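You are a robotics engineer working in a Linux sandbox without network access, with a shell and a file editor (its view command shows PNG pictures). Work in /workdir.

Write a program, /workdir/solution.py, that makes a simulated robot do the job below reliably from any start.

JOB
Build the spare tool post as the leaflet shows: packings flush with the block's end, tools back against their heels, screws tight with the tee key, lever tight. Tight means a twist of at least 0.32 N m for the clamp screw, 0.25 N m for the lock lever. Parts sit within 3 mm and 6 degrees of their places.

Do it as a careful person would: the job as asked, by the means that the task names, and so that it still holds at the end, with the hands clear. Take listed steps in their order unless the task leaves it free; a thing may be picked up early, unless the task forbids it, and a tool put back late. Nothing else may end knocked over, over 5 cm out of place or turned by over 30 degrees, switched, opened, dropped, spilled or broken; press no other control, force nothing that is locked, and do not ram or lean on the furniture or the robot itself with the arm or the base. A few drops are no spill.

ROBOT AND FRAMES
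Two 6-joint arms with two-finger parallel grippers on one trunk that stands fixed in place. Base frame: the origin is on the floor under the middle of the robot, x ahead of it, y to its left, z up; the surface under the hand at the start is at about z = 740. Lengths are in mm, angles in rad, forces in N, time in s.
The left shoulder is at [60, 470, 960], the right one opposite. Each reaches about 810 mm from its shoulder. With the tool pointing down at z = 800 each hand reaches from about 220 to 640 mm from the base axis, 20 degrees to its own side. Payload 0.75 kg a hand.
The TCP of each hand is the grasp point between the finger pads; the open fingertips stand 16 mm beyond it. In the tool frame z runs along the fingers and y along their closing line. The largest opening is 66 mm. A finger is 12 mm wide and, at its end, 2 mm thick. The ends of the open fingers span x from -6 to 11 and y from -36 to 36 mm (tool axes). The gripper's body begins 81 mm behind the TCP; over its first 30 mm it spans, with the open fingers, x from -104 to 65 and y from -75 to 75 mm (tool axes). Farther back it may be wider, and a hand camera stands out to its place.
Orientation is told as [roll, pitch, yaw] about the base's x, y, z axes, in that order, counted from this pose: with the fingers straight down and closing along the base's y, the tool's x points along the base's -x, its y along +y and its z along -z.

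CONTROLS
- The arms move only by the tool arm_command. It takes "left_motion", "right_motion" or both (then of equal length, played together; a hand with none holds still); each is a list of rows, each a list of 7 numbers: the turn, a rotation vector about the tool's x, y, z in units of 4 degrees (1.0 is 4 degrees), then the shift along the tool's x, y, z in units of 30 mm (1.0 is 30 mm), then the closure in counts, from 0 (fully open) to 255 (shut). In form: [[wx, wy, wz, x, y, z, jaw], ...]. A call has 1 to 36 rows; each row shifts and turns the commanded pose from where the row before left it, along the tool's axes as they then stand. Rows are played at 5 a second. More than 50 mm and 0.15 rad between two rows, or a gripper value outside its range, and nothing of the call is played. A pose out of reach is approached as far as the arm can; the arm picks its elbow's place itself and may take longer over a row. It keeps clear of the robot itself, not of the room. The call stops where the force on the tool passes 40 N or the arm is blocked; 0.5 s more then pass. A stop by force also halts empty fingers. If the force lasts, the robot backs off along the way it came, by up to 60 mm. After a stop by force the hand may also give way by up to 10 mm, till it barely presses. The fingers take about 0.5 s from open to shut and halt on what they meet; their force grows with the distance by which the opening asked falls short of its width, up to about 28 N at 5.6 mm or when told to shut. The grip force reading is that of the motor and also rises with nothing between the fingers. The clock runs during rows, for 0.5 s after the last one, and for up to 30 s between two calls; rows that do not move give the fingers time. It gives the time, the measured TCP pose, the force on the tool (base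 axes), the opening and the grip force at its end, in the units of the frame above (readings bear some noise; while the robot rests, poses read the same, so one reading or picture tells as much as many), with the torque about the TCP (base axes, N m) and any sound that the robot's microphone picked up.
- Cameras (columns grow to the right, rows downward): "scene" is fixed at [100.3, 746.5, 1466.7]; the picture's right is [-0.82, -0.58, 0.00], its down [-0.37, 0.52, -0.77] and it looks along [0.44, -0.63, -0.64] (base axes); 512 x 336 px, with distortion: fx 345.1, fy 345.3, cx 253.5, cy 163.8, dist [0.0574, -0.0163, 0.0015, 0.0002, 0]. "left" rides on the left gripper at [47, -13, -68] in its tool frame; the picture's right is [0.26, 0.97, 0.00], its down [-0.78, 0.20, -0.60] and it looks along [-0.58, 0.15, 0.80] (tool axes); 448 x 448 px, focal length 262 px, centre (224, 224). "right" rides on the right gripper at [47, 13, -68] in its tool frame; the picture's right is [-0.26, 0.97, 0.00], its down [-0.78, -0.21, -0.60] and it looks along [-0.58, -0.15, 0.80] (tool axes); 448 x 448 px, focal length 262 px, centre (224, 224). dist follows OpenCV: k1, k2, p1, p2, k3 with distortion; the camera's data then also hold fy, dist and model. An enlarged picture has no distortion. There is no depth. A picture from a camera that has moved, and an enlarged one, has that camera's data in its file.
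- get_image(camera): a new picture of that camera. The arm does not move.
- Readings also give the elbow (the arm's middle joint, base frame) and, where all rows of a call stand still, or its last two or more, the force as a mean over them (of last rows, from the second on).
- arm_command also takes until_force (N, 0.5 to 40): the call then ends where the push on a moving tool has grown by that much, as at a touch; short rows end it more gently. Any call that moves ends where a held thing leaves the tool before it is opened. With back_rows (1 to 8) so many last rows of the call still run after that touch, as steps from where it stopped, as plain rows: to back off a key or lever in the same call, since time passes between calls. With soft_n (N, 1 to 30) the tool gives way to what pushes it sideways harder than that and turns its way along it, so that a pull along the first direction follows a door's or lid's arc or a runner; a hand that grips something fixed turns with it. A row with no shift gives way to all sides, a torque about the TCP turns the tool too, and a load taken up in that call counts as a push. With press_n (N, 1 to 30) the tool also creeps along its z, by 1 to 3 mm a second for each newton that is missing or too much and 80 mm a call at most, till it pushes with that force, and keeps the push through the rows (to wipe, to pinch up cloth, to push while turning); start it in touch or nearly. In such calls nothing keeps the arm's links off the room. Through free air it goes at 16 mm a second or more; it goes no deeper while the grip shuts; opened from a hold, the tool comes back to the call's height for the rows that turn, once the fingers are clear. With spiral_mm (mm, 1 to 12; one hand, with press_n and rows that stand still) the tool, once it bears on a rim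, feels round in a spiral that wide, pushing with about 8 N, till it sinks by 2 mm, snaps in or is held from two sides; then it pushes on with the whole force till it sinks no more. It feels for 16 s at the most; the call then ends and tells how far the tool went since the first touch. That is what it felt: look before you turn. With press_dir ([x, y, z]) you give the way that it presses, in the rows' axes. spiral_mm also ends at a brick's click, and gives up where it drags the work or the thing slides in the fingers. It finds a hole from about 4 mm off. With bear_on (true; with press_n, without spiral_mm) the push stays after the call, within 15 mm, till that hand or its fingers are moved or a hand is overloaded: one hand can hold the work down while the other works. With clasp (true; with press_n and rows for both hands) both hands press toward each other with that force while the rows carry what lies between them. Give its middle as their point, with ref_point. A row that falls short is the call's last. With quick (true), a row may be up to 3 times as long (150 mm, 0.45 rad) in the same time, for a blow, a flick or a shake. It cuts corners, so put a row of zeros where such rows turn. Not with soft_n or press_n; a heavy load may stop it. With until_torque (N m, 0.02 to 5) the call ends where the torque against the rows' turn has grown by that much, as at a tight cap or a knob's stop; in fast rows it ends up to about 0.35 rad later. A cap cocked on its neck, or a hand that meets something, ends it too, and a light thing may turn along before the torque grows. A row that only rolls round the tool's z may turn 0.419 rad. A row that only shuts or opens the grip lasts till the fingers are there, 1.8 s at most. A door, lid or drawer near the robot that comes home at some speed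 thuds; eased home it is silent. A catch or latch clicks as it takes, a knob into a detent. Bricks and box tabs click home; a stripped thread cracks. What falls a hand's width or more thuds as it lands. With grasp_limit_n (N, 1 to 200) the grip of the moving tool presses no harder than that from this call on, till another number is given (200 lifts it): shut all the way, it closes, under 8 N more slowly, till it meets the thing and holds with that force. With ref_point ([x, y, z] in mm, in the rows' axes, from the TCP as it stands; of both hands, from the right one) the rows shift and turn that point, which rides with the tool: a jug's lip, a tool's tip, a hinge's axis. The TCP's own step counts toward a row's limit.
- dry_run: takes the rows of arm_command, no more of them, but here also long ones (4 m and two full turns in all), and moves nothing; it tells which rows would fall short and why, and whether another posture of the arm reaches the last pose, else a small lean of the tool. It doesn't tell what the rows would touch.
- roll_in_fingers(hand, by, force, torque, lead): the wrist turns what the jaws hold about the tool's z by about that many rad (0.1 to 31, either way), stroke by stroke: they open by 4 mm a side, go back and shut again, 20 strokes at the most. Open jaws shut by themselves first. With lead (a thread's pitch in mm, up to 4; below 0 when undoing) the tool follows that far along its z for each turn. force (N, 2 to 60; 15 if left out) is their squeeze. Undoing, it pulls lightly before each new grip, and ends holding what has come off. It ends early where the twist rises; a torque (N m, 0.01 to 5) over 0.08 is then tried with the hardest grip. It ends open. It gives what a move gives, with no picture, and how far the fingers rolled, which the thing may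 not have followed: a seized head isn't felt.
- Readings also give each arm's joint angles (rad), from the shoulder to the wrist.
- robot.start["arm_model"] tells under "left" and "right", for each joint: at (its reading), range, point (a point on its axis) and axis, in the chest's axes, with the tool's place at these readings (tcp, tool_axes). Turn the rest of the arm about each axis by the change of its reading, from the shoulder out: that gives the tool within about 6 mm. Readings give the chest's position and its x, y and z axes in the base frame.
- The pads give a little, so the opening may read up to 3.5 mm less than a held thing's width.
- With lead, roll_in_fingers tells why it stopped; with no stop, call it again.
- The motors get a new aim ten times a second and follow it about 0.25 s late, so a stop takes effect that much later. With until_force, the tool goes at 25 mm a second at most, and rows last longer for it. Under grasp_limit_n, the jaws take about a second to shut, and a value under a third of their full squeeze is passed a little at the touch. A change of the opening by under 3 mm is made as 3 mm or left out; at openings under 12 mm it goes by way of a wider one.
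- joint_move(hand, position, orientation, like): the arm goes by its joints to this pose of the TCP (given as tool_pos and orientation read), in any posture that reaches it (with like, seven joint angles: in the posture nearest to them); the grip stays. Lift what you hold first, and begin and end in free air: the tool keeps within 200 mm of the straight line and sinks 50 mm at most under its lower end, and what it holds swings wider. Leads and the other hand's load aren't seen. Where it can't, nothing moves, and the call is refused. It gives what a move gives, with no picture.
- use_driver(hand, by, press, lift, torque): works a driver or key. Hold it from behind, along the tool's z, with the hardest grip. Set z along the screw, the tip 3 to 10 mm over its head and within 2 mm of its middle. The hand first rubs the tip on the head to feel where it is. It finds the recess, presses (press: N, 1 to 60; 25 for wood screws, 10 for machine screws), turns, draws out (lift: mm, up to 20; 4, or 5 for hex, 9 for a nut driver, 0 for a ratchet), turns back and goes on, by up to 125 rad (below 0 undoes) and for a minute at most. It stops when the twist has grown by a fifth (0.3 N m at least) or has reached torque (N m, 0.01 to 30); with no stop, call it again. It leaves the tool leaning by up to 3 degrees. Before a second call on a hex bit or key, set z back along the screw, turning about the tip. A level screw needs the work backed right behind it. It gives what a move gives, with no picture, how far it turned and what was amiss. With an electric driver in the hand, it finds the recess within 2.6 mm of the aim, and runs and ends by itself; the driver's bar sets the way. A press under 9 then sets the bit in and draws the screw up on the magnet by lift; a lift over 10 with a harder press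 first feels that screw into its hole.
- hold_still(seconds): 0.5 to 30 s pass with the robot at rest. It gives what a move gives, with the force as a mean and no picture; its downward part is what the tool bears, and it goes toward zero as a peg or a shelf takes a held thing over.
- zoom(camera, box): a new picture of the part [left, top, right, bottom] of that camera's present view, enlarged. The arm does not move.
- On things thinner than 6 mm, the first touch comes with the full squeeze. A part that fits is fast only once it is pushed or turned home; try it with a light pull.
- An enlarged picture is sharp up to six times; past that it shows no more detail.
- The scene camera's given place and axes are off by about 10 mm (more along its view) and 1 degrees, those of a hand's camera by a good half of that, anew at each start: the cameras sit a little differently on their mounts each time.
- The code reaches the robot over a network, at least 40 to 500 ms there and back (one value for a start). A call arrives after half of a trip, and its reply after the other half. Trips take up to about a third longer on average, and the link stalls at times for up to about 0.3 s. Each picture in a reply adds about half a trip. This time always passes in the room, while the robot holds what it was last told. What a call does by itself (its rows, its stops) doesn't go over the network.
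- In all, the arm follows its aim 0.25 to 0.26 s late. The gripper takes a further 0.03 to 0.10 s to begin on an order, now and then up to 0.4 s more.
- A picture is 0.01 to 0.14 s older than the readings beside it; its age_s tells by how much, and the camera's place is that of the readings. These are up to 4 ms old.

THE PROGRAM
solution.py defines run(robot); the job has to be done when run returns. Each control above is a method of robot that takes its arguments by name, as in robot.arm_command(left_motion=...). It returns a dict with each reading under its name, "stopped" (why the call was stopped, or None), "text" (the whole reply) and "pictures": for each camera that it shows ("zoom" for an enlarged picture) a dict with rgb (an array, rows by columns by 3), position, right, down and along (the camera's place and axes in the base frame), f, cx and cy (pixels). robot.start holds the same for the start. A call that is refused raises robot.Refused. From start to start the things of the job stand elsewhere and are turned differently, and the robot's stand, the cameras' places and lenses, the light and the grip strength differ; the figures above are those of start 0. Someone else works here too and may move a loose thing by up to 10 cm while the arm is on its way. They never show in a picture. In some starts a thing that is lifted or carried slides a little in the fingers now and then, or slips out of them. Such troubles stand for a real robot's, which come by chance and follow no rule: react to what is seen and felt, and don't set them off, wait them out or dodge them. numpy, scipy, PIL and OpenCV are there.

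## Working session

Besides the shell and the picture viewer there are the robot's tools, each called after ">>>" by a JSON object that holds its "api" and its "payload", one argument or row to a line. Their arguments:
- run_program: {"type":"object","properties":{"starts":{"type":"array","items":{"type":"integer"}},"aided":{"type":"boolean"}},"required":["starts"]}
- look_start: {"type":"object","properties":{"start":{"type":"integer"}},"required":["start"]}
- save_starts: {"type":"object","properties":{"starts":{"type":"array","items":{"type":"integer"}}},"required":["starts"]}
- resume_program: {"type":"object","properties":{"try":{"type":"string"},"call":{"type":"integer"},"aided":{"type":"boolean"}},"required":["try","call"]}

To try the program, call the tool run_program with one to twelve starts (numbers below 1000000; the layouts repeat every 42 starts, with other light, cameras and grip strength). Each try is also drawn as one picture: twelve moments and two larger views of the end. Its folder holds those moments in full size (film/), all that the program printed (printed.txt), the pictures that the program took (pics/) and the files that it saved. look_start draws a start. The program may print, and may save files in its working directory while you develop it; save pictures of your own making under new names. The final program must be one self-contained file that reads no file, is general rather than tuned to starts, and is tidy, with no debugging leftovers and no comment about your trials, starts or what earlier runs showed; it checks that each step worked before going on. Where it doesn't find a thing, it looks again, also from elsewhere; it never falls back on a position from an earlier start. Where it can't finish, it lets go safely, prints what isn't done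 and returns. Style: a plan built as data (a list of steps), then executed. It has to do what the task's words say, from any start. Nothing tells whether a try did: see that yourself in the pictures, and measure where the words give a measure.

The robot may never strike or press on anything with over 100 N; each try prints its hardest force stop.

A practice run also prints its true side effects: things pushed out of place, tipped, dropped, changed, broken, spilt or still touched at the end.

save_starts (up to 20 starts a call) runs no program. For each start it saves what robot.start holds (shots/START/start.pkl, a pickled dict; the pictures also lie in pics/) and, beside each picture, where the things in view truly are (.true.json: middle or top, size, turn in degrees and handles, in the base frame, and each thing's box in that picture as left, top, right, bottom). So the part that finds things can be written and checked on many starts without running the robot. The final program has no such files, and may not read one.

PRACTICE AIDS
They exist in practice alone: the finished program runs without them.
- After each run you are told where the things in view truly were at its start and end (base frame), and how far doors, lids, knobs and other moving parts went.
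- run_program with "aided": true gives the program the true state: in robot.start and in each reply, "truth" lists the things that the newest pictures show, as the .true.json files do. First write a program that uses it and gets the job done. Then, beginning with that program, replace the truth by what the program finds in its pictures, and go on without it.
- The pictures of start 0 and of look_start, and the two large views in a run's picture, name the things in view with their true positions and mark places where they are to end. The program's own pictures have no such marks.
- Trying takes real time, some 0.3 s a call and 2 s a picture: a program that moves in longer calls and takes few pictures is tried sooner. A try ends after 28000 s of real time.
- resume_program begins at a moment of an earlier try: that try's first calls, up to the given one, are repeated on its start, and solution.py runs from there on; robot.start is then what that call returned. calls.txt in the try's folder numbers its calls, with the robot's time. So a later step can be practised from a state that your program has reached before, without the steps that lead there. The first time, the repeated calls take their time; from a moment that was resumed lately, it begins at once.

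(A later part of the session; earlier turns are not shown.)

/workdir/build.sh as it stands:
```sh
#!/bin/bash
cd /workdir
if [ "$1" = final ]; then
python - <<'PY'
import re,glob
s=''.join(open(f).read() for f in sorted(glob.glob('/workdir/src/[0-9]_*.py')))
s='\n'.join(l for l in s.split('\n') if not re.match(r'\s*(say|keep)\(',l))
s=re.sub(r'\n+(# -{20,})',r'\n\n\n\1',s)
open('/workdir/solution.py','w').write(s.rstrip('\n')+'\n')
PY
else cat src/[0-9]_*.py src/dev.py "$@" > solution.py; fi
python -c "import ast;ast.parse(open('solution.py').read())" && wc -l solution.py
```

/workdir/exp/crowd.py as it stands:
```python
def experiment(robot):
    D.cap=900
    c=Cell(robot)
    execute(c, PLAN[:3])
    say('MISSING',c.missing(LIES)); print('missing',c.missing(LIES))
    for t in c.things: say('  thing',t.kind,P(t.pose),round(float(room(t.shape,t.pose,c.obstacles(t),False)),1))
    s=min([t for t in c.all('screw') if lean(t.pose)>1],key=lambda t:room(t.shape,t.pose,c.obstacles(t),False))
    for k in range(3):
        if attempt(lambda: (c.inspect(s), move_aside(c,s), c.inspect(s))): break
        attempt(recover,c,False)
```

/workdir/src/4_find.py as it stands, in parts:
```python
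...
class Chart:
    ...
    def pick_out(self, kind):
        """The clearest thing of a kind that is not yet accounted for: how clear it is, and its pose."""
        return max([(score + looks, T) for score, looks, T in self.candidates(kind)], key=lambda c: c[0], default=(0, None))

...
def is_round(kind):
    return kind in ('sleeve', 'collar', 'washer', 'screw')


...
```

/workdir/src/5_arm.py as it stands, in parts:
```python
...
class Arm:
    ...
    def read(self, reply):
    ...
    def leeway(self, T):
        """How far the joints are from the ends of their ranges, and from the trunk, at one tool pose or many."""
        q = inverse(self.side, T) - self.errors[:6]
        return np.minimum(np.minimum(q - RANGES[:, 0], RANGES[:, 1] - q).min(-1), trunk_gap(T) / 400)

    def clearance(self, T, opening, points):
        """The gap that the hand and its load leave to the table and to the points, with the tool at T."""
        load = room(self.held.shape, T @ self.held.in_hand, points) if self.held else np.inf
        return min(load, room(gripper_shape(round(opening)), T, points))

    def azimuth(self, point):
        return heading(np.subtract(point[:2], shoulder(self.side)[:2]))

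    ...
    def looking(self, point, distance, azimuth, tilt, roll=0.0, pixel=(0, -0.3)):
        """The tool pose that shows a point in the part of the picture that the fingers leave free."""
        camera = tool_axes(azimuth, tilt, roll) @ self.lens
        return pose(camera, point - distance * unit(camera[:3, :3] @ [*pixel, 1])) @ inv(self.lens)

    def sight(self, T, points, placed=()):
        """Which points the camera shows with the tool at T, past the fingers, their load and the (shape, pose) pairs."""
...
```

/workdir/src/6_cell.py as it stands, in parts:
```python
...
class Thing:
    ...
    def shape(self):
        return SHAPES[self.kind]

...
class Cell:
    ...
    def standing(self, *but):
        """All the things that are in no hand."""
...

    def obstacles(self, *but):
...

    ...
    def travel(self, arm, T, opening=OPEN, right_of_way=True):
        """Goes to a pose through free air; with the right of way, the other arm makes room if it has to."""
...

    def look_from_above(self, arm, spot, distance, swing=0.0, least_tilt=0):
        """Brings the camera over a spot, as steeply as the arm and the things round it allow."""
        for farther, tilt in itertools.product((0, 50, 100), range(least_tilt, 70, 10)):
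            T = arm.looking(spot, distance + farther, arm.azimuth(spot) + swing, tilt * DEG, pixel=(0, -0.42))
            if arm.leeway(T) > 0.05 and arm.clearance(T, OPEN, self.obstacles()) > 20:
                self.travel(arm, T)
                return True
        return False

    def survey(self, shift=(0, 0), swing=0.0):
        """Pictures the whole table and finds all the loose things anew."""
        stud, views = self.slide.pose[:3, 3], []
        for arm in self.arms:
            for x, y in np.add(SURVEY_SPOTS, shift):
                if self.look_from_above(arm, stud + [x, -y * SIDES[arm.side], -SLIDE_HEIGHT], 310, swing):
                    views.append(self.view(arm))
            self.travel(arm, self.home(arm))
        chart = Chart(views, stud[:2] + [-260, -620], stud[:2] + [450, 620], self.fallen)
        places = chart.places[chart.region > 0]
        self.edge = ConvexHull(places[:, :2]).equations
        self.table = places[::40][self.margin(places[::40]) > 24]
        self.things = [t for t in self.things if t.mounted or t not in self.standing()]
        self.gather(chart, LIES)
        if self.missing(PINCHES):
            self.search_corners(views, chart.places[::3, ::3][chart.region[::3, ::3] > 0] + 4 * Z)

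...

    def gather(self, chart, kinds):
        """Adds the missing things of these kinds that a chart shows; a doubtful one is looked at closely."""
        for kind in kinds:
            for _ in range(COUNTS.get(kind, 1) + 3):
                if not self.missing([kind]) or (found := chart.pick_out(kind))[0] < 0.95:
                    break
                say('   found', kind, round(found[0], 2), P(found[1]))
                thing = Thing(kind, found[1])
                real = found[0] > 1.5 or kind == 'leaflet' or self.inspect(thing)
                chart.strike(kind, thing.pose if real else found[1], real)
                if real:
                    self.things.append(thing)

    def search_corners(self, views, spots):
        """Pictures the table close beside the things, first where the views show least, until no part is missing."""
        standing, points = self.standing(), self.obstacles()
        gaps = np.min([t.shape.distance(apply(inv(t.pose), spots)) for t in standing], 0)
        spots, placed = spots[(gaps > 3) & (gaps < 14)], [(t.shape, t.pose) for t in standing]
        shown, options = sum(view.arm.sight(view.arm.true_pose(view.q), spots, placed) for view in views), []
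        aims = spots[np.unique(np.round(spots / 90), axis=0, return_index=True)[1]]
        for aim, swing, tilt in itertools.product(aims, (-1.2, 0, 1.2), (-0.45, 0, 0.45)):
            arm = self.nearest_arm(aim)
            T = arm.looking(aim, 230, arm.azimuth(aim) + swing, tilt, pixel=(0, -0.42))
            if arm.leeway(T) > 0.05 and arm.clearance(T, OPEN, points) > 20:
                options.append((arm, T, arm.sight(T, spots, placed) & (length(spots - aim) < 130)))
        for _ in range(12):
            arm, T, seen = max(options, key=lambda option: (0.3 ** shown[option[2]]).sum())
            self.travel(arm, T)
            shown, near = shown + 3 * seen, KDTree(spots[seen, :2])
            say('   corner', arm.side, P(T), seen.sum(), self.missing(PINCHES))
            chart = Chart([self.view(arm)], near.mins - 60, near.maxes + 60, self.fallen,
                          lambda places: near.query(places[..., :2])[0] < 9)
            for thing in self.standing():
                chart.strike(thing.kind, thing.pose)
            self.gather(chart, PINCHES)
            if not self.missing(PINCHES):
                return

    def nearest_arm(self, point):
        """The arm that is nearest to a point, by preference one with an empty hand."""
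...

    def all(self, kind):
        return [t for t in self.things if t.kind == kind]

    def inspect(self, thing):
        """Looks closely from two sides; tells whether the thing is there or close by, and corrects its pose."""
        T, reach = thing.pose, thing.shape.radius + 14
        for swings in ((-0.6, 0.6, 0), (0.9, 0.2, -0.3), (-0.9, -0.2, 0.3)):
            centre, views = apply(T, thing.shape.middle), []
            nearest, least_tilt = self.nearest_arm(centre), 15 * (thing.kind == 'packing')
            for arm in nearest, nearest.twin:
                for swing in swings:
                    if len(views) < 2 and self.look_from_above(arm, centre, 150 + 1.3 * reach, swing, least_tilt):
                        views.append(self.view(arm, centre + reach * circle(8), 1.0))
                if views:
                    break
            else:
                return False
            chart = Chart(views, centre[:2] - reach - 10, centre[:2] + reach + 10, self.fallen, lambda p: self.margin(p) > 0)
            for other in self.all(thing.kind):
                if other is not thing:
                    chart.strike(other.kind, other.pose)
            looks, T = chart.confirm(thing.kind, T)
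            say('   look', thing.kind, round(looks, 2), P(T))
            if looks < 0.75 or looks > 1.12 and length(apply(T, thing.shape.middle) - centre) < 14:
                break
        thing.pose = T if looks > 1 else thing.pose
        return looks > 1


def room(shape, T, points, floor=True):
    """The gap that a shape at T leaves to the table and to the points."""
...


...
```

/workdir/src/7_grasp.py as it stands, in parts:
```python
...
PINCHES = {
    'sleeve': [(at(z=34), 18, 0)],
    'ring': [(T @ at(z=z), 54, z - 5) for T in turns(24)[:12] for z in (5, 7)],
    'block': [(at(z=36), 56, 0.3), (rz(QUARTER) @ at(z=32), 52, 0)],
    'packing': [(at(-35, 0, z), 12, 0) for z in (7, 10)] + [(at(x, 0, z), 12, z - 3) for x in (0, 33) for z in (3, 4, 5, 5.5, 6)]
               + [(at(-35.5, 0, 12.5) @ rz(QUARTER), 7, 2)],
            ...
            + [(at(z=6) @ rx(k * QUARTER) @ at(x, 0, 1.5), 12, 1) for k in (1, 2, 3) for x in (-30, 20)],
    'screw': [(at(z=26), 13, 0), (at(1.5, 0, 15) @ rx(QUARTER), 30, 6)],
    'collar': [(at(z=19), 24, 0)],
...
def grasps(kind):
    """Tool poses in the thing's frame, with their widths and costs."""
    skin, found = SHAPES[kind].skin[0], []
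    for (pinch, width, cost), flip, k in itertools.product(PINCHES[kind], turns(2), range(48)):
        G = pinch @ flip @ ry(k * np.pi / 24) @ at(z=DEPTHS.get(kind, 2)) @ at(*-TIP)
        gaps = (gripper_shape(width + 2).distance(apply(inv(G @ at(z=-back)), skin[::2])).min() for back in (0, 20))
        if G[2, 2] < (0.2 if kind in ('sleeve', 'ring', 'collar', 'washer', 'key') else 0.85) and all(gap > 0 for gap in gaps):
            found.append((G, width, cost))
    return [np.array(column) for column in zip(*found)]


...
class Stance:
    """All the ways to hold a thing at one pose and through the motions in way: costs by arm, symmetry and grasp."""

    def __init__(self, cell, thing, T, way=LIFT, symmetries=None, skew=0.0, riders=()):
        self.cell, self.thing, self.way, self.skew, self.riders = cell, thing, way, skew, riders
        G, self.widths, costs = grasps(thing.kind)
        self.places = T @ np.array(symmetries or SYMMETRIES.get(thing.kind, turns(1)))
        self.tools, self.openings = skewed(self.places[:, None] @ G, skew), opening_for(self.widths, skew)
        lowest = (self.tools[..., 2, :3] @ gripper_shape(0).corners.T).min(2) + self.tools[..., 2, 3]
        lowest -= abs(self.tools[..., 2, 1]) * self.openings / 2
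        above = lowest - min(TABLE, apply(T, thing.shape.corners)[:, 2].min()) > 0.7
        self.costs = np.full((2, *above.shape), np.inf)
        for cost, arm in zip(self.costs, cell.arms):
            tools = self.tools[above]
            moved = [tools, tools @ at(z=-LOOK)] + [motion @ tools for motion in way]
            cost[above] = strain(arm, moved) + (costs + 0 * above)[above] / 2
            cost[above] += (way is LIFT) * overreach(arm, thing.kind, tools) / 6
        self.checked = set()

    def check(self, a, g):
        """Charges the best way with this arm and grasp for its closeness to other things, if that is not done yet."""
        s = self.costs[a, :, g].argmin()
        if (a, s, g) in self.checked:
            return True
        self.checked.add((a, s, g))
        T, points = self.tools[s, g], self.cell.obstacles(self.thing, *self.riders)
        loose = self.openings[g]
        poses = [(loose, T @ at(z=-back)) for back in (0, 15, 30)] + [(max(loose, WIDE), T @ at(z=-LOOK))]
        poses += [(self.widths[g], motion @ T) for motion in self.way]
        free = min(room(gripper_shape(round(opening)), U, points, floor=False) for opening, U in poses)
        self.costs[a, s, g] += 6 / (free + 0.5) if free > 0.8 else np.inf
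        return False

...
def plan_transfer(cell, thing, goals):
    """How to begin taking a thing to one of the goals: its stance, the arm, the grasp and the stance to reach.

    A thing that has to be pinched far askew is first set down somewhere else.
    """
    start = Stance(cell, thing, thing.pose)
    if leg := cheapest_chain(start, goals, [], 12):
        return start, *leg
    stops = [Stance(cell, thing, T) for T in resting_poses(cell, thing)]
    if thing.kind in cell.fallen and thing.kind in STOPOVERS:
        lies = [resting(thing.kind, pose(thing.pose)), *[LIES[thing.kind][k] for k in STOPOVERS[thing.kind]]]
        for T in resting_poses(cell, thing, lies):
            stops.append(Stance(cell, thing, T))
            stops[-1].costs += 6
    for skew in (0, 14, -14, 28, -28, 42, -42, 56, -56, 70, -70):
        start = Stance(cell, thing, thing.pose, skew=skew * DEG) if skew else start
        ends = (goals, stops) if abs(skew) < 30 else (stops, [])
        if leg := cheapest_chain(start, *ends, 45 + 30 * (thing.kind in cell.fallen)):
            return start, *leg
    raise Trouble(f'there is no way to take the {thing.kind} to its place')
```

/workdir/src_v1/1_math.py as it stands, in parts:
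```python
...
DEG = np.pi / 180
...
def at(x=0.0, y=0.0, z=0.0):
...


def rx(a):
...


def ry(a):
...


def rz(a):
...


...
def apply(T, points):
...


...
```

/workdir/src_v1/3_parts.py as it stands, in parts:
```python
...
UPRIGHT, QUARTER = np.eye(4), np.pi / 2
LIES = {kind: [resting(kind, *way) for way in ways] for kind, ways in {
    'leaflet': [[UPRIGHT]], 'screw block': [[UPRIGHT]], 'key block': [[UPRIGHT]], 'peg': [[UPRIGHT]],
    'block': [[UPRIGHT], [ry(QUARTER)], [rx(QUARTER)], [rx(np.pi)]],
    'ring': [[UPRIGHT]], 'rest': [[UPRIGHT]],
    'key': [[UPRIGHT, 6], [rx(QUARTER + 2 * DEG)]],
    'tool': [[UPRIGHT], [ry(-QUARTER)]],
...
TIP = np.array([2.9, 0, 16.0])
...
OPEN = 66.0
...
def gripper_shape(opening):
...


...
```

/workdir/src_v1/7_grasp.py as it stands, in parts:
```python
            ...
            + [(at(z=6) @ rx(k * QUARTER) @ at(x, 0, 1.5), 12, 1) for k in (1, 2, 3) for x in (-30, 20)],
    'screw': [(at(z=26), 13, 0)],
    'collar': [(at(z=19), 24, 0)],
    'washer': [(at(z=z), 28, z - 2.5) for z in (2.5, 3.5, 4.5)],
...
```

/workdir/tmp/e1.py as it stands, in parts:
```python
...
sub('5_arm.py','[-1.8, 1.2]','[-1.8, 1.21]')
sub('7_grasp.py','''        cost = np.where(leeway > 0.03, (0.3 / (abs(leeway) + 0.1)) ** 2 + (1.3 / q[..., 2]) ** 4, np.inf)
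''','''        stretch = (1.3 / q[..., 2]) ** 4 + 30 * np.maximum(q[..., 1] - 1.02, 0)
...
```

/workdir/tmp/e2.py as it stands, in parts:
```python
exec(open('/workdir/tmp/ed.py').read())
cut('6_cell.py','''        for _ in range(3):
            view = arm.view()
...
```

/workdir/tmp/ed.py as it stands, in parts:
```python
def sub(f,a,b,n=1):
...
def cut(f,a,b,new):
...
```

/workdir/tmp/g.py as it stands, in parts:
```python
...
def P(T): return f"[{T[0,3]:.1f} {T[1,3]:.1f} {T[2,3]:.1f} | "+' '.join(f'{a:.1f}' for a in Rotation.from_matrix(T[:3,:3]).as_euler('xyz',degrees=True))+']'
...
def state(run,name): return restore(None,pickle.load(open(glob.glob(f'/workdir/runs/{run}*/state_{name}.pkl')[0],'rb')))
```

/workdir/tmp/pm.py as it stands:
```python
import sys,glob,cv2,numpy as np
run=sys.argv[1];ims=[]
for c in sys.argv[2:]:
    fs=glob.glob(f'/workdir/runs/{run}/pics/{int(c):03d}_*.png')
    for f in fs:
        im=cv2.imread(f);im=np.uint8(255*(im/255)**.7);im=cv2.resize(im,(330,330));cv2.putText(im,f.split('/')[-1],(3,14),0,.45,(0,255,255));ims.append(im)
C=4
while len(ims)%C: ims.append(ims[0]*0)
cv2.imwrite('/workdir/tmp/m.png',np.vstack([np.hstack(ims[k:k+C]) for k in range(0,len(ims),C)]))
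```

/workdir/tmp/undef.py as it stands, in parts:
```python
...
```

```bash
cd /workdir; for s in 33 38 75 80; do echo == $s; grep -E "found|corner|look |MISSING|thing screw|take|set_down" runs/072_start$s/log.txt | grep -vE "found (leaf|key|peg|block|ring|rest|tool|pack|slee|coll|wash|lever)" | cut -c1-110 | head -$([ $s = 33 ] && echo 60 || echo 32); done
```

```text
== 33
  72   149s    found screw block 2.44 [322.3 -190.7 740.4 | -0.0 -0.0 -83.7]
  72   149s    found screw 1.88 [381.6 -37.8 744.1 | -0.0 82.9 -81.4]
  72   149s    found screw 1.83 [349.8 -55.7 743.8 | -0.1 83.0 -128.3]
  72   149s    found screw 1.6 [325.6 -213.1 745.8 | -0.0 -0.0 -0.0]
  72   149s    found screw 1.2 [328.5 -81.2 746.0 | 0.0 -0.0 0.0]
  76   179s    look screw 0.54 [332.7 -80.8 746.6 | 0.1 1.0 0.0]
  76   179s    found screw 1.01 [330.7 -279.0 743.9 | -0.1 83.0 3.5]
  80   190s    look screw 0.94 [357.1 -252.0 742.2 | -0.1 82.9 -89.4]
  84   199s    look screw 1.01 [356.7 -252.7 743.2 | -0.1 82.5 -89.8]
  88   207s    look screw 0.93 [356.6 -252.3 742.8 | -0.1 82.1 -88.2]
  89   214s    corner right [313.2 -83.4 887.4 | -180.0 -25.8 -123.6] 178 ['screw']
  90   214s    found screw 1.08 [375.4 -65.8 746.0 | 0.0 -0.0 0.0]
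  94   222s    look screw 0.62 [381.1 -63.8 745.6 | -0.0 0.1 -0.0]
  95   228s    corner right [409.2 -378.6 882.6 | 180.0 25.8 -85.8] 113 ['screw']
  96   228s    found screw 1.4 [357.0 -255.7 743.8 | -0.1 83.0 -92.7]
 100   239s    look screw 0.99 [356.7 -252.2 742.9 | 0.1 82.4 -89.2]
 104   247s    look screw 1.03 [356.9 -252.0 742.2 | 0.1 82.2 -89.6]
 108   255s    look screw 0.92 [356.7 -252.4 743.3 | 0.1 81.6 -88.7]
 108   255s    found screw 1.21 [384.1 -286.6 743.9 | 0.0 83.0 179.5]
 112   263s    look screw 1.13 [357.0 -252.0 742.3 | -0.1 82.1 -89.7]
 116   272s    look screw 0.9 [356.6 -252.1 742.4 | -0.1 82.1 -89.8]
 120   280s    look screw 0.94 [356.6 -252.4 742.6 | -0.1 81.7 -88.8]
 120   280s    found screw 1.14 [379.8 -268.7 743.7 | -0.0 83.0 -155.4]
 124   288s    look screw 1.07 [356.8 -251.8 742.3 | 0.0 82.6 -89.6]
 128   297s    look screw 1.02 [356.5 -252.5 742.2 | 0.1 82.0 -89.2]
 132   305s    look screw 0.92 [356.6 -252.5 742.9 | 0.1 81.5 -88.7]
 132   305s    found screw 1.04 [384.7 -290.5 743.7 | -0.0 83.0 -178.5]
 136   313s    look screw 0.62 [354.3 -275.1 746.7 | -0.2 -0.7 0.1]
 137   318s    corner left [437.9 398.4 892.4 | -180.0 -25.8 -129.7] 245 ['screw']
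 138   318s    found screw 1.06 [474.6 299.8 743.8 | -0.0 83.0 -168.0]
 142   328s    look screw 0.54 [424.2 298.9 746.8 | -0.0 0.0 0.0]
 142   328s    found screw 0.98 [440.6 433.7 746.0 | 0.0 -0.0 0.0]
 146   336s    look screw 0.77 [437.9 474.6 744.6 | -0.5 83.6 -87.3]
 150   343s    look screw 0.72 [437.3 474.8 746.1 | -0.7 85.4 -86.6]
 151   348s    corner right [514.8 -202.3 882.6 | -180.0 25.8 -73.5] 169 ['screw']
 153   355s    corner right [337.1 5.5 882.6 | 180.0 25.8 163.8] 202 ['screw']
 154   355s    found screw 1.16 [369.7 -48.6 746.0 | -0.0 0.0 0.0]
 158   363s    look screw 0.49 [376.1 -46.5 746.3 | -0.1 0.0 -0.0]
 158   363s    found screw 1.08 [324.1 -59.2 745.7 | -0.0 -0.1 -0.0]
 162   372s    look screw 0.04 [320.6 -56.8 745.9 | 0.1 -0.0 0.0]
 163   377s    corner left [685.8 361.0 878.3 | -180.0 25.8 169.8] 77 ['screw']
 165   381s    corner left [375.6 508.2 892.4 | -180.0 -25.8 -173.8] 217 ['screw']
 167   386s    corner left [481.3 186.1 901.0 | -180.0 0.0 -143.7] 129 ['screw']
 168   386s    found screw 1.05 [442.0 291.6 745.9 | 0.0 0.1 0.0]
 172   396s    look screw 0.58 [431.4 325.9 745.8 | 0.1 -0.1 -0.0]
 172   396s    found screw 0.99 [574.8 127.9 743.8 | -0.0 83.0 -82.8]
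 177   406s    look screw 0.57 [560.3 118.4 747.0 | -0.0 0.2 0.0]
 177   406s    found screw 0.96 [546.6 121.4 745.9 | 0.0 -0.1 0.0]
 181   417s    look screw 0.59 [557.1 114.8 748.1 | 0.1 -0.3 0.0]
 182   424s    corner right [493.2 -126.3 900.6 | 180.0 0.0 149.0] 164 ['screw']
 183   424s    found screw 1.12 [607.4 -149.9 743.8 | -0.0 83.0 168.7]
 187   431s    look screw 0.63 [574.5 -115.2 745.1 | -0.0 83.0 -69.9]
 187   431s    found screw 0.96 [593.4 -112.4 743.8 | -0.0 83.0 -83.3]
 191   441s    look screw 0.58 [593.9 -147.9 742.9 | 0.0 83.9 119.3]
 192   447s    corner right [335.7 -37.7 900.6 | -180.0 0.0 168.0] 208 ['screw']
 193   447s    found screw 1.33 [375.2 -56.3 746.0 | 0.0 0.0 0.0]
 197   454s    look screw 0.56 [378.8 -53.9 746.1 | 0.1 0.4 -0.1]
 197   454s    found screw 1.17 [329.4 -69.8 746.0 | -0.0 -0.0 -0.0]
 201   463s    look screw 0.57 [331.6 -74.4 745.6 | 0.4 -0.2 0.0]
 201   463s    found screw 0.96 [338.4 -55.6 745.9 | -0.0 0.0 -0.0]
== 38
  70   169s    found screw block 2.47 [363.2 -499.4 740.1 | -0.0 -0.3 -90.2]
  74   191s    look sleeve 1.42 [537.7 -231.6 740.3 | 0.1 0.0 -0.0]
  74   191s    found screw 1.85 [268.2 -476.9 744.1 | 0.0 83.0 -97.7]
  74   191s    found screw 1.81 [308.2 -533.4 743.9 | 0.1 83.0 104.6]
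  74   191s    found screw 1.78 [296.7 -414.6 743.5 | 0.0 83.0 -84.6]
  75   206s    corner left [240.4 -5.6 903.2 | -180.0 0.0 -179.7] 181 ['screw']
  76   206s    found screw 1.11 [263.3 -114.5 743.7 | 0.1 83.0 -52.4]
  81   222s    look screw 0.65 [267.6 -126.9 745.7 | 0.2 -0.6 0.0]
  82   228s    corner left [315.3 220.7 903.2 | -180.0 0.0 -154.4] 126 ['screw']
  83   228s    found screw 1.29 [398.2 198.4 745.7 | 0.0 -0.0 0.0]
  87   238s    look screw 0.84 [408.5 192.1 745.2 | 0.0 83.0 46.3]
  91   246s    look screw 0.71 [408.2 192.5 747.5 | 0.0 82.9 46.3]
  91   246s    found screw 1.08 [429.7 228.5 746.0 | -0.0 -0.0 -0.0]
  95   256s    look screw 0.85 [428.8 216.8 747.5 | -0.2 83.6 40.2]
  99   264s    look screw 0.72 [434.3 223.7 744.9 | 0.1 83.6 -132.6]
  99   264s    found screw 1.07 [406.7 206.4 745.8 | -0.0 -0.1 -0.0]
 103   274s    look screw 0.86 [435.4 222.1 744.8 | -0.5 84.1 -138.4]
 107   282s    look screw 0.69 [456.7 234.2 745.0 | -0.0 82.9 -143.7]
 107   282s    found screw 1.05 [427.8 227.4 746.3 | -0.0 0.0 -0.0]
 111   292s    look screw 0.84 [430.0 217.2 745.5 | -0.1 83.2 41.0]
 115   300s    look screw 0.74 [434.1 223.7 745.3 | 0.1 83.6 -133.4]
 115   300s    found screw 0.97 [409.3 208.8 745.7 | -0.0 -0.0 0.0]
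 119   310s    look screw 0.82 [436.8 223.7 745.7 | -0.1 83.1 -138.1]
 123   318s    look screw 0.74 [434.7 223.0 748.1 | -0.6 84.9 -137.4]
 124   325s    corner right [378.8 -496.6 882.2 | 180.0 -25.8 175.1] 287 ['screw']
 125   325s    found screw 1.83 [391.3 -516.9 743.7 | 0.0 83.0 83.5]
 125   325s MISSING []
 125   325s   thing screw block [363.2 -499.4 740.1 | -0.0 -0.3 -90.2] 2.1
 125   325s   thing screw [268.2 -476.9 744.1 | 0.0 83.0 -97.7] 23.4
 125   325s   thing screw [308.2 -533.4 743.9 | 0.1 83.0 104.6] 20.3
 125   325s   thing screw [296.7 -414.6 743.5 | 0.0 83.0 -84.6] 25.0
 125   325s   thing screw [391.3 -516.9 743.7 | 0.0 83.0 83.5] 2.1
== 75
  73   147s    found screw block 2.52 [323.0 -190.1 740.6 | -0.0 -0.1 -83.6]
  73   147s    found screw 1.92 [382.3 -37.9 744.1 | -0.1 82.9 -80.1]
  73   147s    found screw 1.77 [350.2 -55.1 743.9 | -0.0 83.0 -129.2]
  73   147s    found screw 1.67 [326.2 -212.2 746.1 | -0.0 -0.0 -0.0]
  73   147s    found screw 1.23 [329.2 -79.6 746.0 | 0.0 -0.0 -0.0]
  77   175s    look screw 0.55 [333.4 -79.8 745.8 | 0.5 0.5 0.1]
  78   181s    corner right [327.2 -139.0 891.6 | -180.0 -25.8 -128.6] 183 ['screw']
  79   181s    found screw 1.28 [360.5 -251.9 743.9 | -0.0 83.0 -95.0]
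  83   190s    look screw 1.08 [357.7 -251.9 743.1 | 0.1 82.3 -89.1]
  87   198s    look screw 1.03 [358.1 -252.0 742.4 | 0.1 81.5 -89.6]
  91   206s    look screw 0.98 [357.9 -252.1 742.7 | 0.1 81.0 -88.9]
  91   206s    found screw 1.06 [333.0 -81.5 746.0 | -0.0 0.0 -0.0]
  95   214s    look screw 0.59 [334.8 -78.5 745.8 | 0.1 -0.3 -0.1]
  96   220s    corner right [416.1 -376.3 883.9 | 180.0 25.8 -85.1] 117 ['screw']
  97   220s    found screw 1.5 [358.4 -254.1 743.7 | -0.1 83.0 -91.8]
  97   220s MISSING []
  97   220s   thing screw block [323.0 -190.1 740.6 | -0.0 -0.1 -83.6] -10.6
  97   220s   thing screw [382.3 -37.9 744.1 | -0.1 82.9 -80.1] 25.0
  97   220s   thing screw [350.2 -55.1 743.9 | -0.0 83.0 -129.2] 16.5
  97   220s   thing screw [326.2 -212.2 746.1 | -0.0 -0.0 -0.0] -2.6
  97   220s   thing screw [358.4 -254.1 743.7 | -0.1 83.0 -91.8] 2.1
 101   240s    look screw 1.05 [357.9 -251.7 743.4 | -0.0 82.4 -89.4]
 105   248s    look screw 1.03 [358.0 -252.1 743.0 | -0.0 81.8 -89.6]
 109   256s    look screw 0.97 [357.9 -251.9 741.8 | -0.0 81.3 -88.5]
 116   276s   take screw right skew 0 moved (rot [-0.53  0.01  2.27] mm [-0.65  0.9  -0.17]) opening 12.0 of 1
 122   287s   set_down [396.8 -358.6 743.8 | 0.0 -83.0 90.0]
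 126   298s    look screw 1.38 [395.6 -358.9 742.2 | -0.1 82.0 -88.9]
== 80
  72   136s    found screw block 2.47 [363.4 -498.7 739.9 | -0.1 -0.2 -90.3]
  72   136s    found screw 1.9 [308.3 -533.3 743.9 | 0.1 83.0 102.4]
  72   136s    found screw 1.83 [295.1 -413.8 743.8 | -0.0 83.0 -83.9]
  72   136s    found screw 1.77 [269.9 -476.2 743.8 | -0.1 83.0 -102.8]
  72   136s    found screw 1.08 [317.9 -774.0 743.6 | -0.0 83.0 -46.3]
  76   163s    look screw 0.34 [285.7 -772.6 743.7 | 0.0 82.6 -59.8]
  76   163s    found screw 1.01 [320.1 -763.9 746.0 | 0.0 -0.0 0.0]
  80   172s    look screw 0.35 [315.2 -768.6 743.5 | -0.0 82.8 -107.3]
  80   172s    found screw 0.97 [324.0 -771.5 745.8 | -0.0 -0.0 -0.0]
  84   180s    look screw 0.44 [280.8 -768.0 743.9 | -0.0 82.7 -77.5]
  85   187s    corner right [375.9 -493.1 897.1 | 180.0 -25.8 175.2] 292 ['screw']
  86   187s    found screw 1.9 [391.0 -516.5 743.7 | -0.0 83.0 84.1]
  86   187s MISSING []
  86   187s   thing screw block [363.4 -498.7 739.9 | -0.1 -0.2 -90.3] 1.3
  86   187s   thing screw [308.3 -533.3 743.9 | 0.1 83.0 102.4] 21.6
  86   187s   thing screw [295.1 -413.8 743.8 | -0.0 83.0 -83.9] 25.0
  86   187s   thing screw [269.9 -476.2 743.8 | -0.1 83.0 -102.8] 25.0
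  86   187s   thing screw [391.0 -516.5 743.7 | -0.0 83.0 84.1] 1.4
  90   214s    look screw 1.1 [390.5 -516.5 742.0 | -0.0 82.7 83.3]
  94   220s    look screw 0.96 [390.2 -516.3 742.3 | -0.0 82.5 83.3]
  98   227s    look screw 1.14 [390.7 -516.5 741.0 | -0.0 81.8 83.5]
    raise Trouble(f'there is no way to take the {thing.kind} to its place')
<run_path>.Trouble: there is no way to take the screw to its place
 106   260s    look screw 1.11 [390.5 -516.2 741.0 | -0.0 81.5 83.4]
 110   266s    look screw 0.97 [390.7 -516.2 740.9 | -0.0 81.2 83.6]
 114   273s    look screw 1.16 [390.6 -516.4 740.8 | -0.0 81.0 83.5]
    raise Trouble(f'there is no way to take the {thing.kind} to its place')
<run_path>.Trouble: there is no way to take the screw to its place
 122   307s    look screw 1.12 [390.7 -516.3 741.1 | -0.0 80.7 83.6]
 126   313s    look screw 1.02 [390.5 -516.2 741.3 | -0.0 80.5 83.9]
 130   320s    look screw 1.18 [390.7 -516.5 741.5 | -0.0 82.1 83.2]
    raise Trouble(f'there is no way to take the {thing.kind} to its place')
```

```bash
cd /workdir; python tmp/pm.py 071_start38 1099 1101 1103 1105 1107 1109 1115 1117; cat > tmp/cr.py <<'PY'
exec(open('/workdir/tmp/g.py').read())
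import time
def say(*a): pass
c=state('072_start80',2)
s=c.all('screw')[-1];print(P(s.pose))
G,w,co=grasps('screw');print(len(G),(w>20).sum())
t=time.time();st=Stance(c,s,s.pose);print(time.time()-t)
e=w>20
print('finite',(st.costs[:,:,e]<np.inf).sum(), st.costs[:,:,e].min())
pts=c.obstacles(s)
rows=[]
for a,k,g in np.argwhere(st.costs<np.inf):
    if not e[g]: continue
    T=st.tools[k,g]
    f=[room(gripper_shape(40),T@at(z=-b),pts,False) for b in (0,15,30)]
    rows.append((min(f),st.costs[a,k,g],f,apply(T,TIP),T[:3,2],T[:3,0]))
rows.sort(key=lambda r:-r[0])
for r in rows[:8]: print(r)
PY
python tmp/cr.py
```

```text
[391.0 -516.5 743.7 | -0.0 83.0 84.1]
174 96
0.06516575813293457
finite 83 3.845276544774797
(np.float64(0.7847922555844349), np.float64(4.023997615398218), [np.float64(0.7847922555844349), np.float64(5.322626332790151), np.float64(12.00087768240735)], array([ 392.31, -501.6 ,  745.09]), array([-0.33,  0.15, -0.93]), array([-0.94,  0.05,  0.34]))
(np.float64(0.6848517775338916), np.float64(3.9701571317003044), [np.float64(0.6848517775338916), np.float64(4.343251283885971), np.float64(11.080336643155192)], array([ 392.71, -501.62,  744.93]), array([-0.25,  0.14, -0.96]), array([-0.96,  0.07,  0.26]))
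(np.float64(0.6322099519075444), np.float64(3.9943049941403452), [np.float64(0.6322099519075444), np.float64(4.481884738877618), np.float64(11.536244784496603)], array([ 392.14, -501.59,  745.13]), array([-0.29,  0.15, -0.95]), array([-0.95,  0.06,  0.3 ]))
(np.float64(0.5540635107381569), np.float64(4.021683463749428), [np.float64(0.5540635107381569), np.float64(4.593168089896883), np.float64(11.799915788084036)], array([ 391.54, -501.53,  745.16]), array([-0.33,  0.15, -0.93]), array([-0.94,  0.05,  0.34]))
(np.float64(0.3430946704275808), np.float64(3.9486763731066765), [np.float64(0.3430946704275808), np.float64(3.939556309475641), np.float64(10.438813908359293)], array([ 393.2 , -501.63,  744.57]), array([-0.2 ,  0.14, -0.97]), array([-0.97,  0.07,  0.21]))
(np.float64(-0.07715781985690207), np.float64(3.9685308708610867), [np.float64(-0.07715781985690207), np.float64(3.5812416864950514), np.float64(11.080336643155078)], array([ 391.96, -501.57,  745.13]), array([-0.25,  0.14, -0.96]), array([-0.96,  0.07,  0.26]))
(np.float64(-0.1288490424181834), np.float64(3.9923054240163953), [np.float64(-0.1288490424181834), np.float64(3.7208257445518544), np.float64(11.239107502872798)], array([ 391.37, -501.5 ,  745.06]), array([-0.29,  0.15, -0.95]), array([-0.95,  0.06,  0.3 ]))
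(np.float64(-0.303856476459865), np.float64(3.9475340596140107), [np.float64(-0.303856476459865), np.float64(3.3530628833486524), np.float64(10.735951189983211)], array([ 392.56, -501.62,  745.02]), array([-0.2 ,  0.14, -0.97]), array([-0.97,  0.07,  0.21]))
```

View /workdir/tmp/m.png

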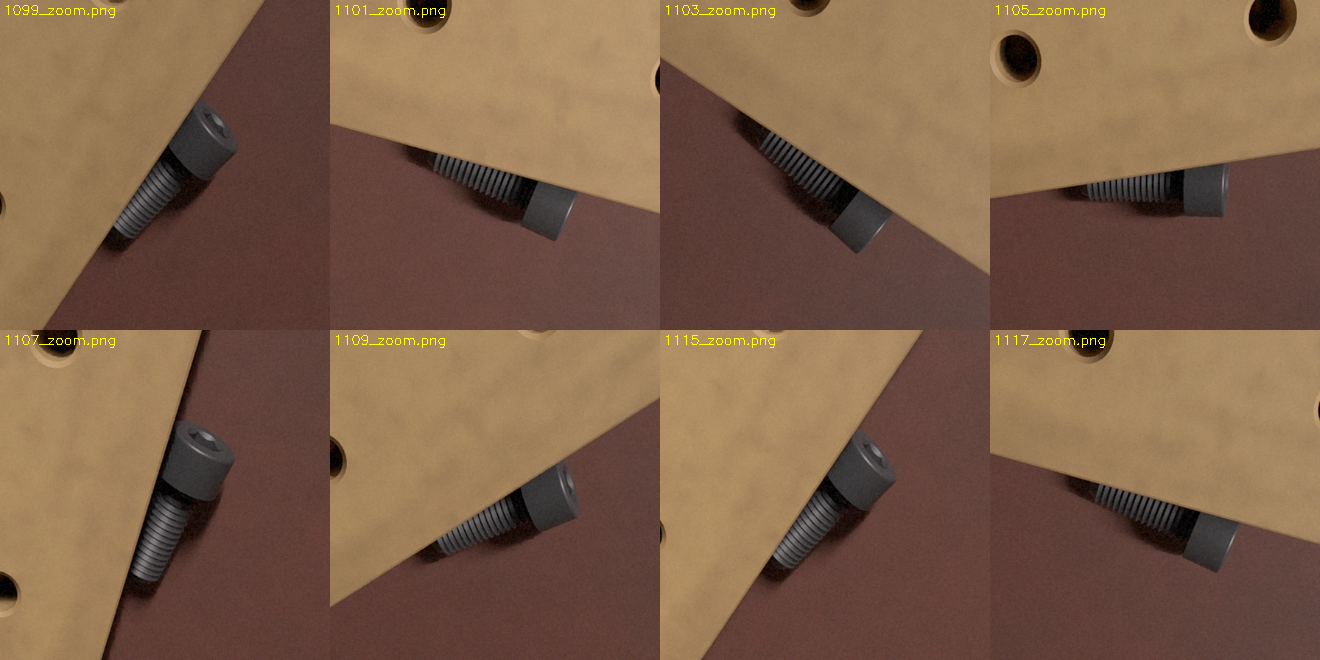

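```bash
cd /workdir; python - <<'PY'
import sys; sys.path.insert(0,'tmp')
from ed import *
sub('7_grasp.py',"    'screw': [(at(z=26), 13, 0), (at(1.5, 0, 15) @ rx(QUARTER), 30, 6)],",
"""    'screw': [(at(z=26), 13, 0)]
             + [(at(x, 0.8, 15) @ rx(97 * DEG) @ rz(a * DEG), 30, 6) for x in (-2.5, 0, 2.5) for a in (-7, 0, 7)],""")
sub('7_grasp.py',"""        G = pinch @ flip @ ry(k * np.pi / 24)""","""        if k and is_round(kind) and abs(pinch[2, 1]) > 0.9:
            continue
        G = pinch @ flip @ ry(k * np.pi / 24)""")
sub('7_grasp.py',"""symmetries=None, skew=0.0, riders=()):
        self.cell, self.thing, self.way, self.skew, self.riders = cell, thing, way, skew, riders""",
"""symmetries=None, skew=0.0, riders=(), brush=0.0):
        self.cell, self.thing, self.way, self.skew, self.riders, self.brush = cell, thing, way, skew, riders, brush""")
sub('7_grasp.py',"        free = min(room(gripper_shape(round(opening)), U, points, floor=False) for opening, U in poses)",
"        free = self.brush + min(room(gripper_shape(round(opening)), U, points, floor=False) for opening, U in poses)")
sub('7_grasp.py',"""    for skew in (0, 14, -14, 28, -28, 42, -42, 56, -56, 70, -70):
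        start = Stance(cell, thing, thing.pose, skew=skew * DEG) if skew else start
""","""    for brush, skew in itertools.product((0, 2.5), (0, 14, -14, 28, -28, 42, -42, 56, -56, 70, -70)):
        start = Stance(cell, thing, thing.pose, skew=skew * DEG, brush=brush) if skew or brush else start
""")
sub('7_grasp.py',"""    A thing that has to be pinched far askew is first set down somewhere else.
""","""    A thing that has to be pinched far askew is first set down somewhere else.  As a last resort, the fingers
    may brush what lies beside it.
""")
cut('6_cell.py',"    def look_from_above(","    def survey(",'''    def viewpoint(self, arm, spot, distance, swing, least_tilt):
        """The tool pose that brings the camera over a spot, as steeply as the arm and the things allow; or None."""
        for farther, tilt in itertools.product((0, 50, 100), range(least_tilt, 70, 10)):
            T = arm.looking(spot, distance + farther, arm.azimuth(spot) + swing, tilt * DEG, pixel=(0, -0.42))
            if arm.leeway(T) > 0.05 and arm.clearance(T, OPEN, self.obstacles()) > 20:
                return T

    def look_from_above(self, arm, spot, distance, swing=0.0, least_tilt=0):
        if (T := self.viewpoint(arm, spot, distance, swing, least_tilt)) is not None:
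            self.travel(arm, T)
        return T is not None

    def look_past_neighbours(self, arm, thing, T, distance, swing):
        """Brings the camera over a thing at T; it leans back over the thing where the neighbours would hide it."""
        skin, placed = apply(T, thing.shape.skin[0][::4]), [(t.shape, t.pose) for t in self.standing(thing)]
        options = [(arm.sight(U, skin, placed).mean() + 0.1 * (tilt >= 0), U)
                   for tilt in (15 * (thing.kind == 'packing'), -15, -30)
                   if (U := self.viewpoint(arm, apply(T, thing.shape.middle), distance, swing, tilt)) is not None]
        if options:
            self.travel(arm, max(options, key=lambda option: option[0])[1])
        return bool(options)

''')
sub('6_cell.py',"""            nearest, least_tilt = self.nearest_arm(centre), 15 * (thing.kind == 'packing')
""","""            nearest = self.nearest_arm(centre)
""")
sub('6_cell.py',"self.look_from_above(arm, centre, 150 + 1.3 * reach, swing, least_tilt):","self.look_past_neighbours(arm, thing, T, 150 + 1.3 * reach, swing):")
sub('6_cell.py',"self.gather(chart, LIES)","self.gather(chart, LIES, 0.95)")
sub('6_cell.py',"self.gather(chart, PINCHES)","self.gather(chart, PINCHES, 1.2)")
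sub('6_cell.py',"def gather(self, chart, kinds):","def gather(self, chart, kinds, least):")
sub('6_cell.py',"(found := chart.pick_out(kind))[0] < 0.95:","(found := chart.pick_out(kind))[0] < least:")
PY
python tmp/cr.py; sed -n '/def inspect/,/return looks > 1/p' src/6_cell.py
```

```text
[391.0 -516.5 743.7 | -0.0 83.0 84.1]
94 16
0.05392885208129883
finite 39 3.8663993664632503
(np.float64(3.178656997540905), np.float64(4.025947598952453), [np.float64(3.178656997540905), np.float64(7.642281734965188), np.float64(14.92416289693631)], array([ 394.41, -501.87,  743.57]), array([-0.34,  0.03, -0.94]), array([-0.94,  0.05,  0.34]))
(np.float64(3.0173862258782176), np.float64(4.02585406647027), [np.float64(3.0173862258782176), np.float64(7.947112230253122), np.float64(15.211230700565807)], array([ 394.41, -501.87,  743.57]), array([-0.34,  0.03, -0.94]), array([-0.94, -0.07,  0.34]))
(np.float64(2.8660753249534903), np.float64(3.9293913867924006), [np.float64(2.8660753249534903), np.float64(5.962776148992862), np.float64(13.428387072800547)], array([ 394.71, -501.95,  743.94]), array([-0.17,  0.02, -0.99]), array([-0.98, -0.04,  0.17]))
(np.float64(2.313865408934248), np.float64(4.512002701275927), [np.float64(2.897902017224169), np.float64(7.754274234900208), np.float64(2.313865408934248)], array([ 391.7 , -501.73,  744.62]), array([-0.64,  0.04, -0.77]), array([-0.77,  0.  ,  0.64]))
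(np.float64(2.02017956205124), np.float64(3.9294344572419724), [np.float64(2.02017956205124), np.float64(5.2741330440455165), np.float64(13.337018291218897)], array([ 394.71, -501.95,  743.94]), array([-0.17,  0.02, -0.99]), array([-0.98,  0.08,  0.17]))
(np.float64(1.972262892592994), np.float64(4.18539298203492), [np.float64(1.972262892592994), np.float64(8.444585468678191), np.float64(17.03904625338464)], array([ 391.87, -501.73,  744.51]), array([-0.5 ,  0.03, -0.87]), array([-0.87,  0.03,  0.5 ]))
(np.float64(1.453687498051135), np.float64(4.0190422205506575), [np.float64(1.453687498051135), np.float64(5.818618431515816), np.float64(14.92416289693631)], array([ 392.06, -501.74,  744.42]), array([-0.34,  0.03, -0.94]), array([-0.94,  0.05,  0.34]))
(np.float64(1.2622043690173115), np.float64(4.185380668586294), [np.float64(1.2622043690173115), np.float64(6.3267730379111065), np.float64(17.03904625338464)], array([ 391.87, -501.73,  744.51]), array([-0.5 ,  0.03, -0.87]), array([-0.86,  0.15,  0.49]))
    def inspect(self, thing):
        """Looks closely from two sides; tells whether the thing is there or close by, and corrects its pose."""
        T, reach = thing.pose, thing.shape.radius + 14
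        for swings in ((-0.6, 0.6, 0), (0.9, 0.2, -0.3), (-0.9, -0.2, 0.3)):
            centre, views = apply(T, thing.shape.middle), []
            nearest = self.nearest_arm(centre)
            for arm in nearest, nearest.twin:
                for swing in swings:
                    if len(views) < 2 and self.look_past_neighbours(arm, thing, T, 150 + 1.3 * reach, swing):
                        views.append(self.view(arm, centre + reach * circle(8), 1.0))
                if views:
                    break
            else:
                return False
            chart = Chart(views, centre[:2] - reach - 10, centre[:2] + reach + 10, self.fallen, lambda p: self.margin(p) > 0)
            for other in self.all(thing.kind):
                if other is not thing:
                    chart.strike(other.kind, other.pose)
            looks, T = chart.confirm(thing.kind, T)
            say('   look', thing.kind, round(looks, 2), P(T))
            if looks < 0.75 or looks > 1.12 and length(apply(T, thing.shape.middle) - centre) < 14:
                break
        thing.pose = T if looks > 1 else thing.pose
        return looks > 1
```

```bash
cd /workdir; ./build.sh exp/crowd.py; python tmp/undef.py solution.py | grep -v ^unused
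```

```text
2842 solution.py
never used: {'resume', 'os', 'shots', 'seen', 'run', 'put_in_screw', 'tighten', 'sys'}
```

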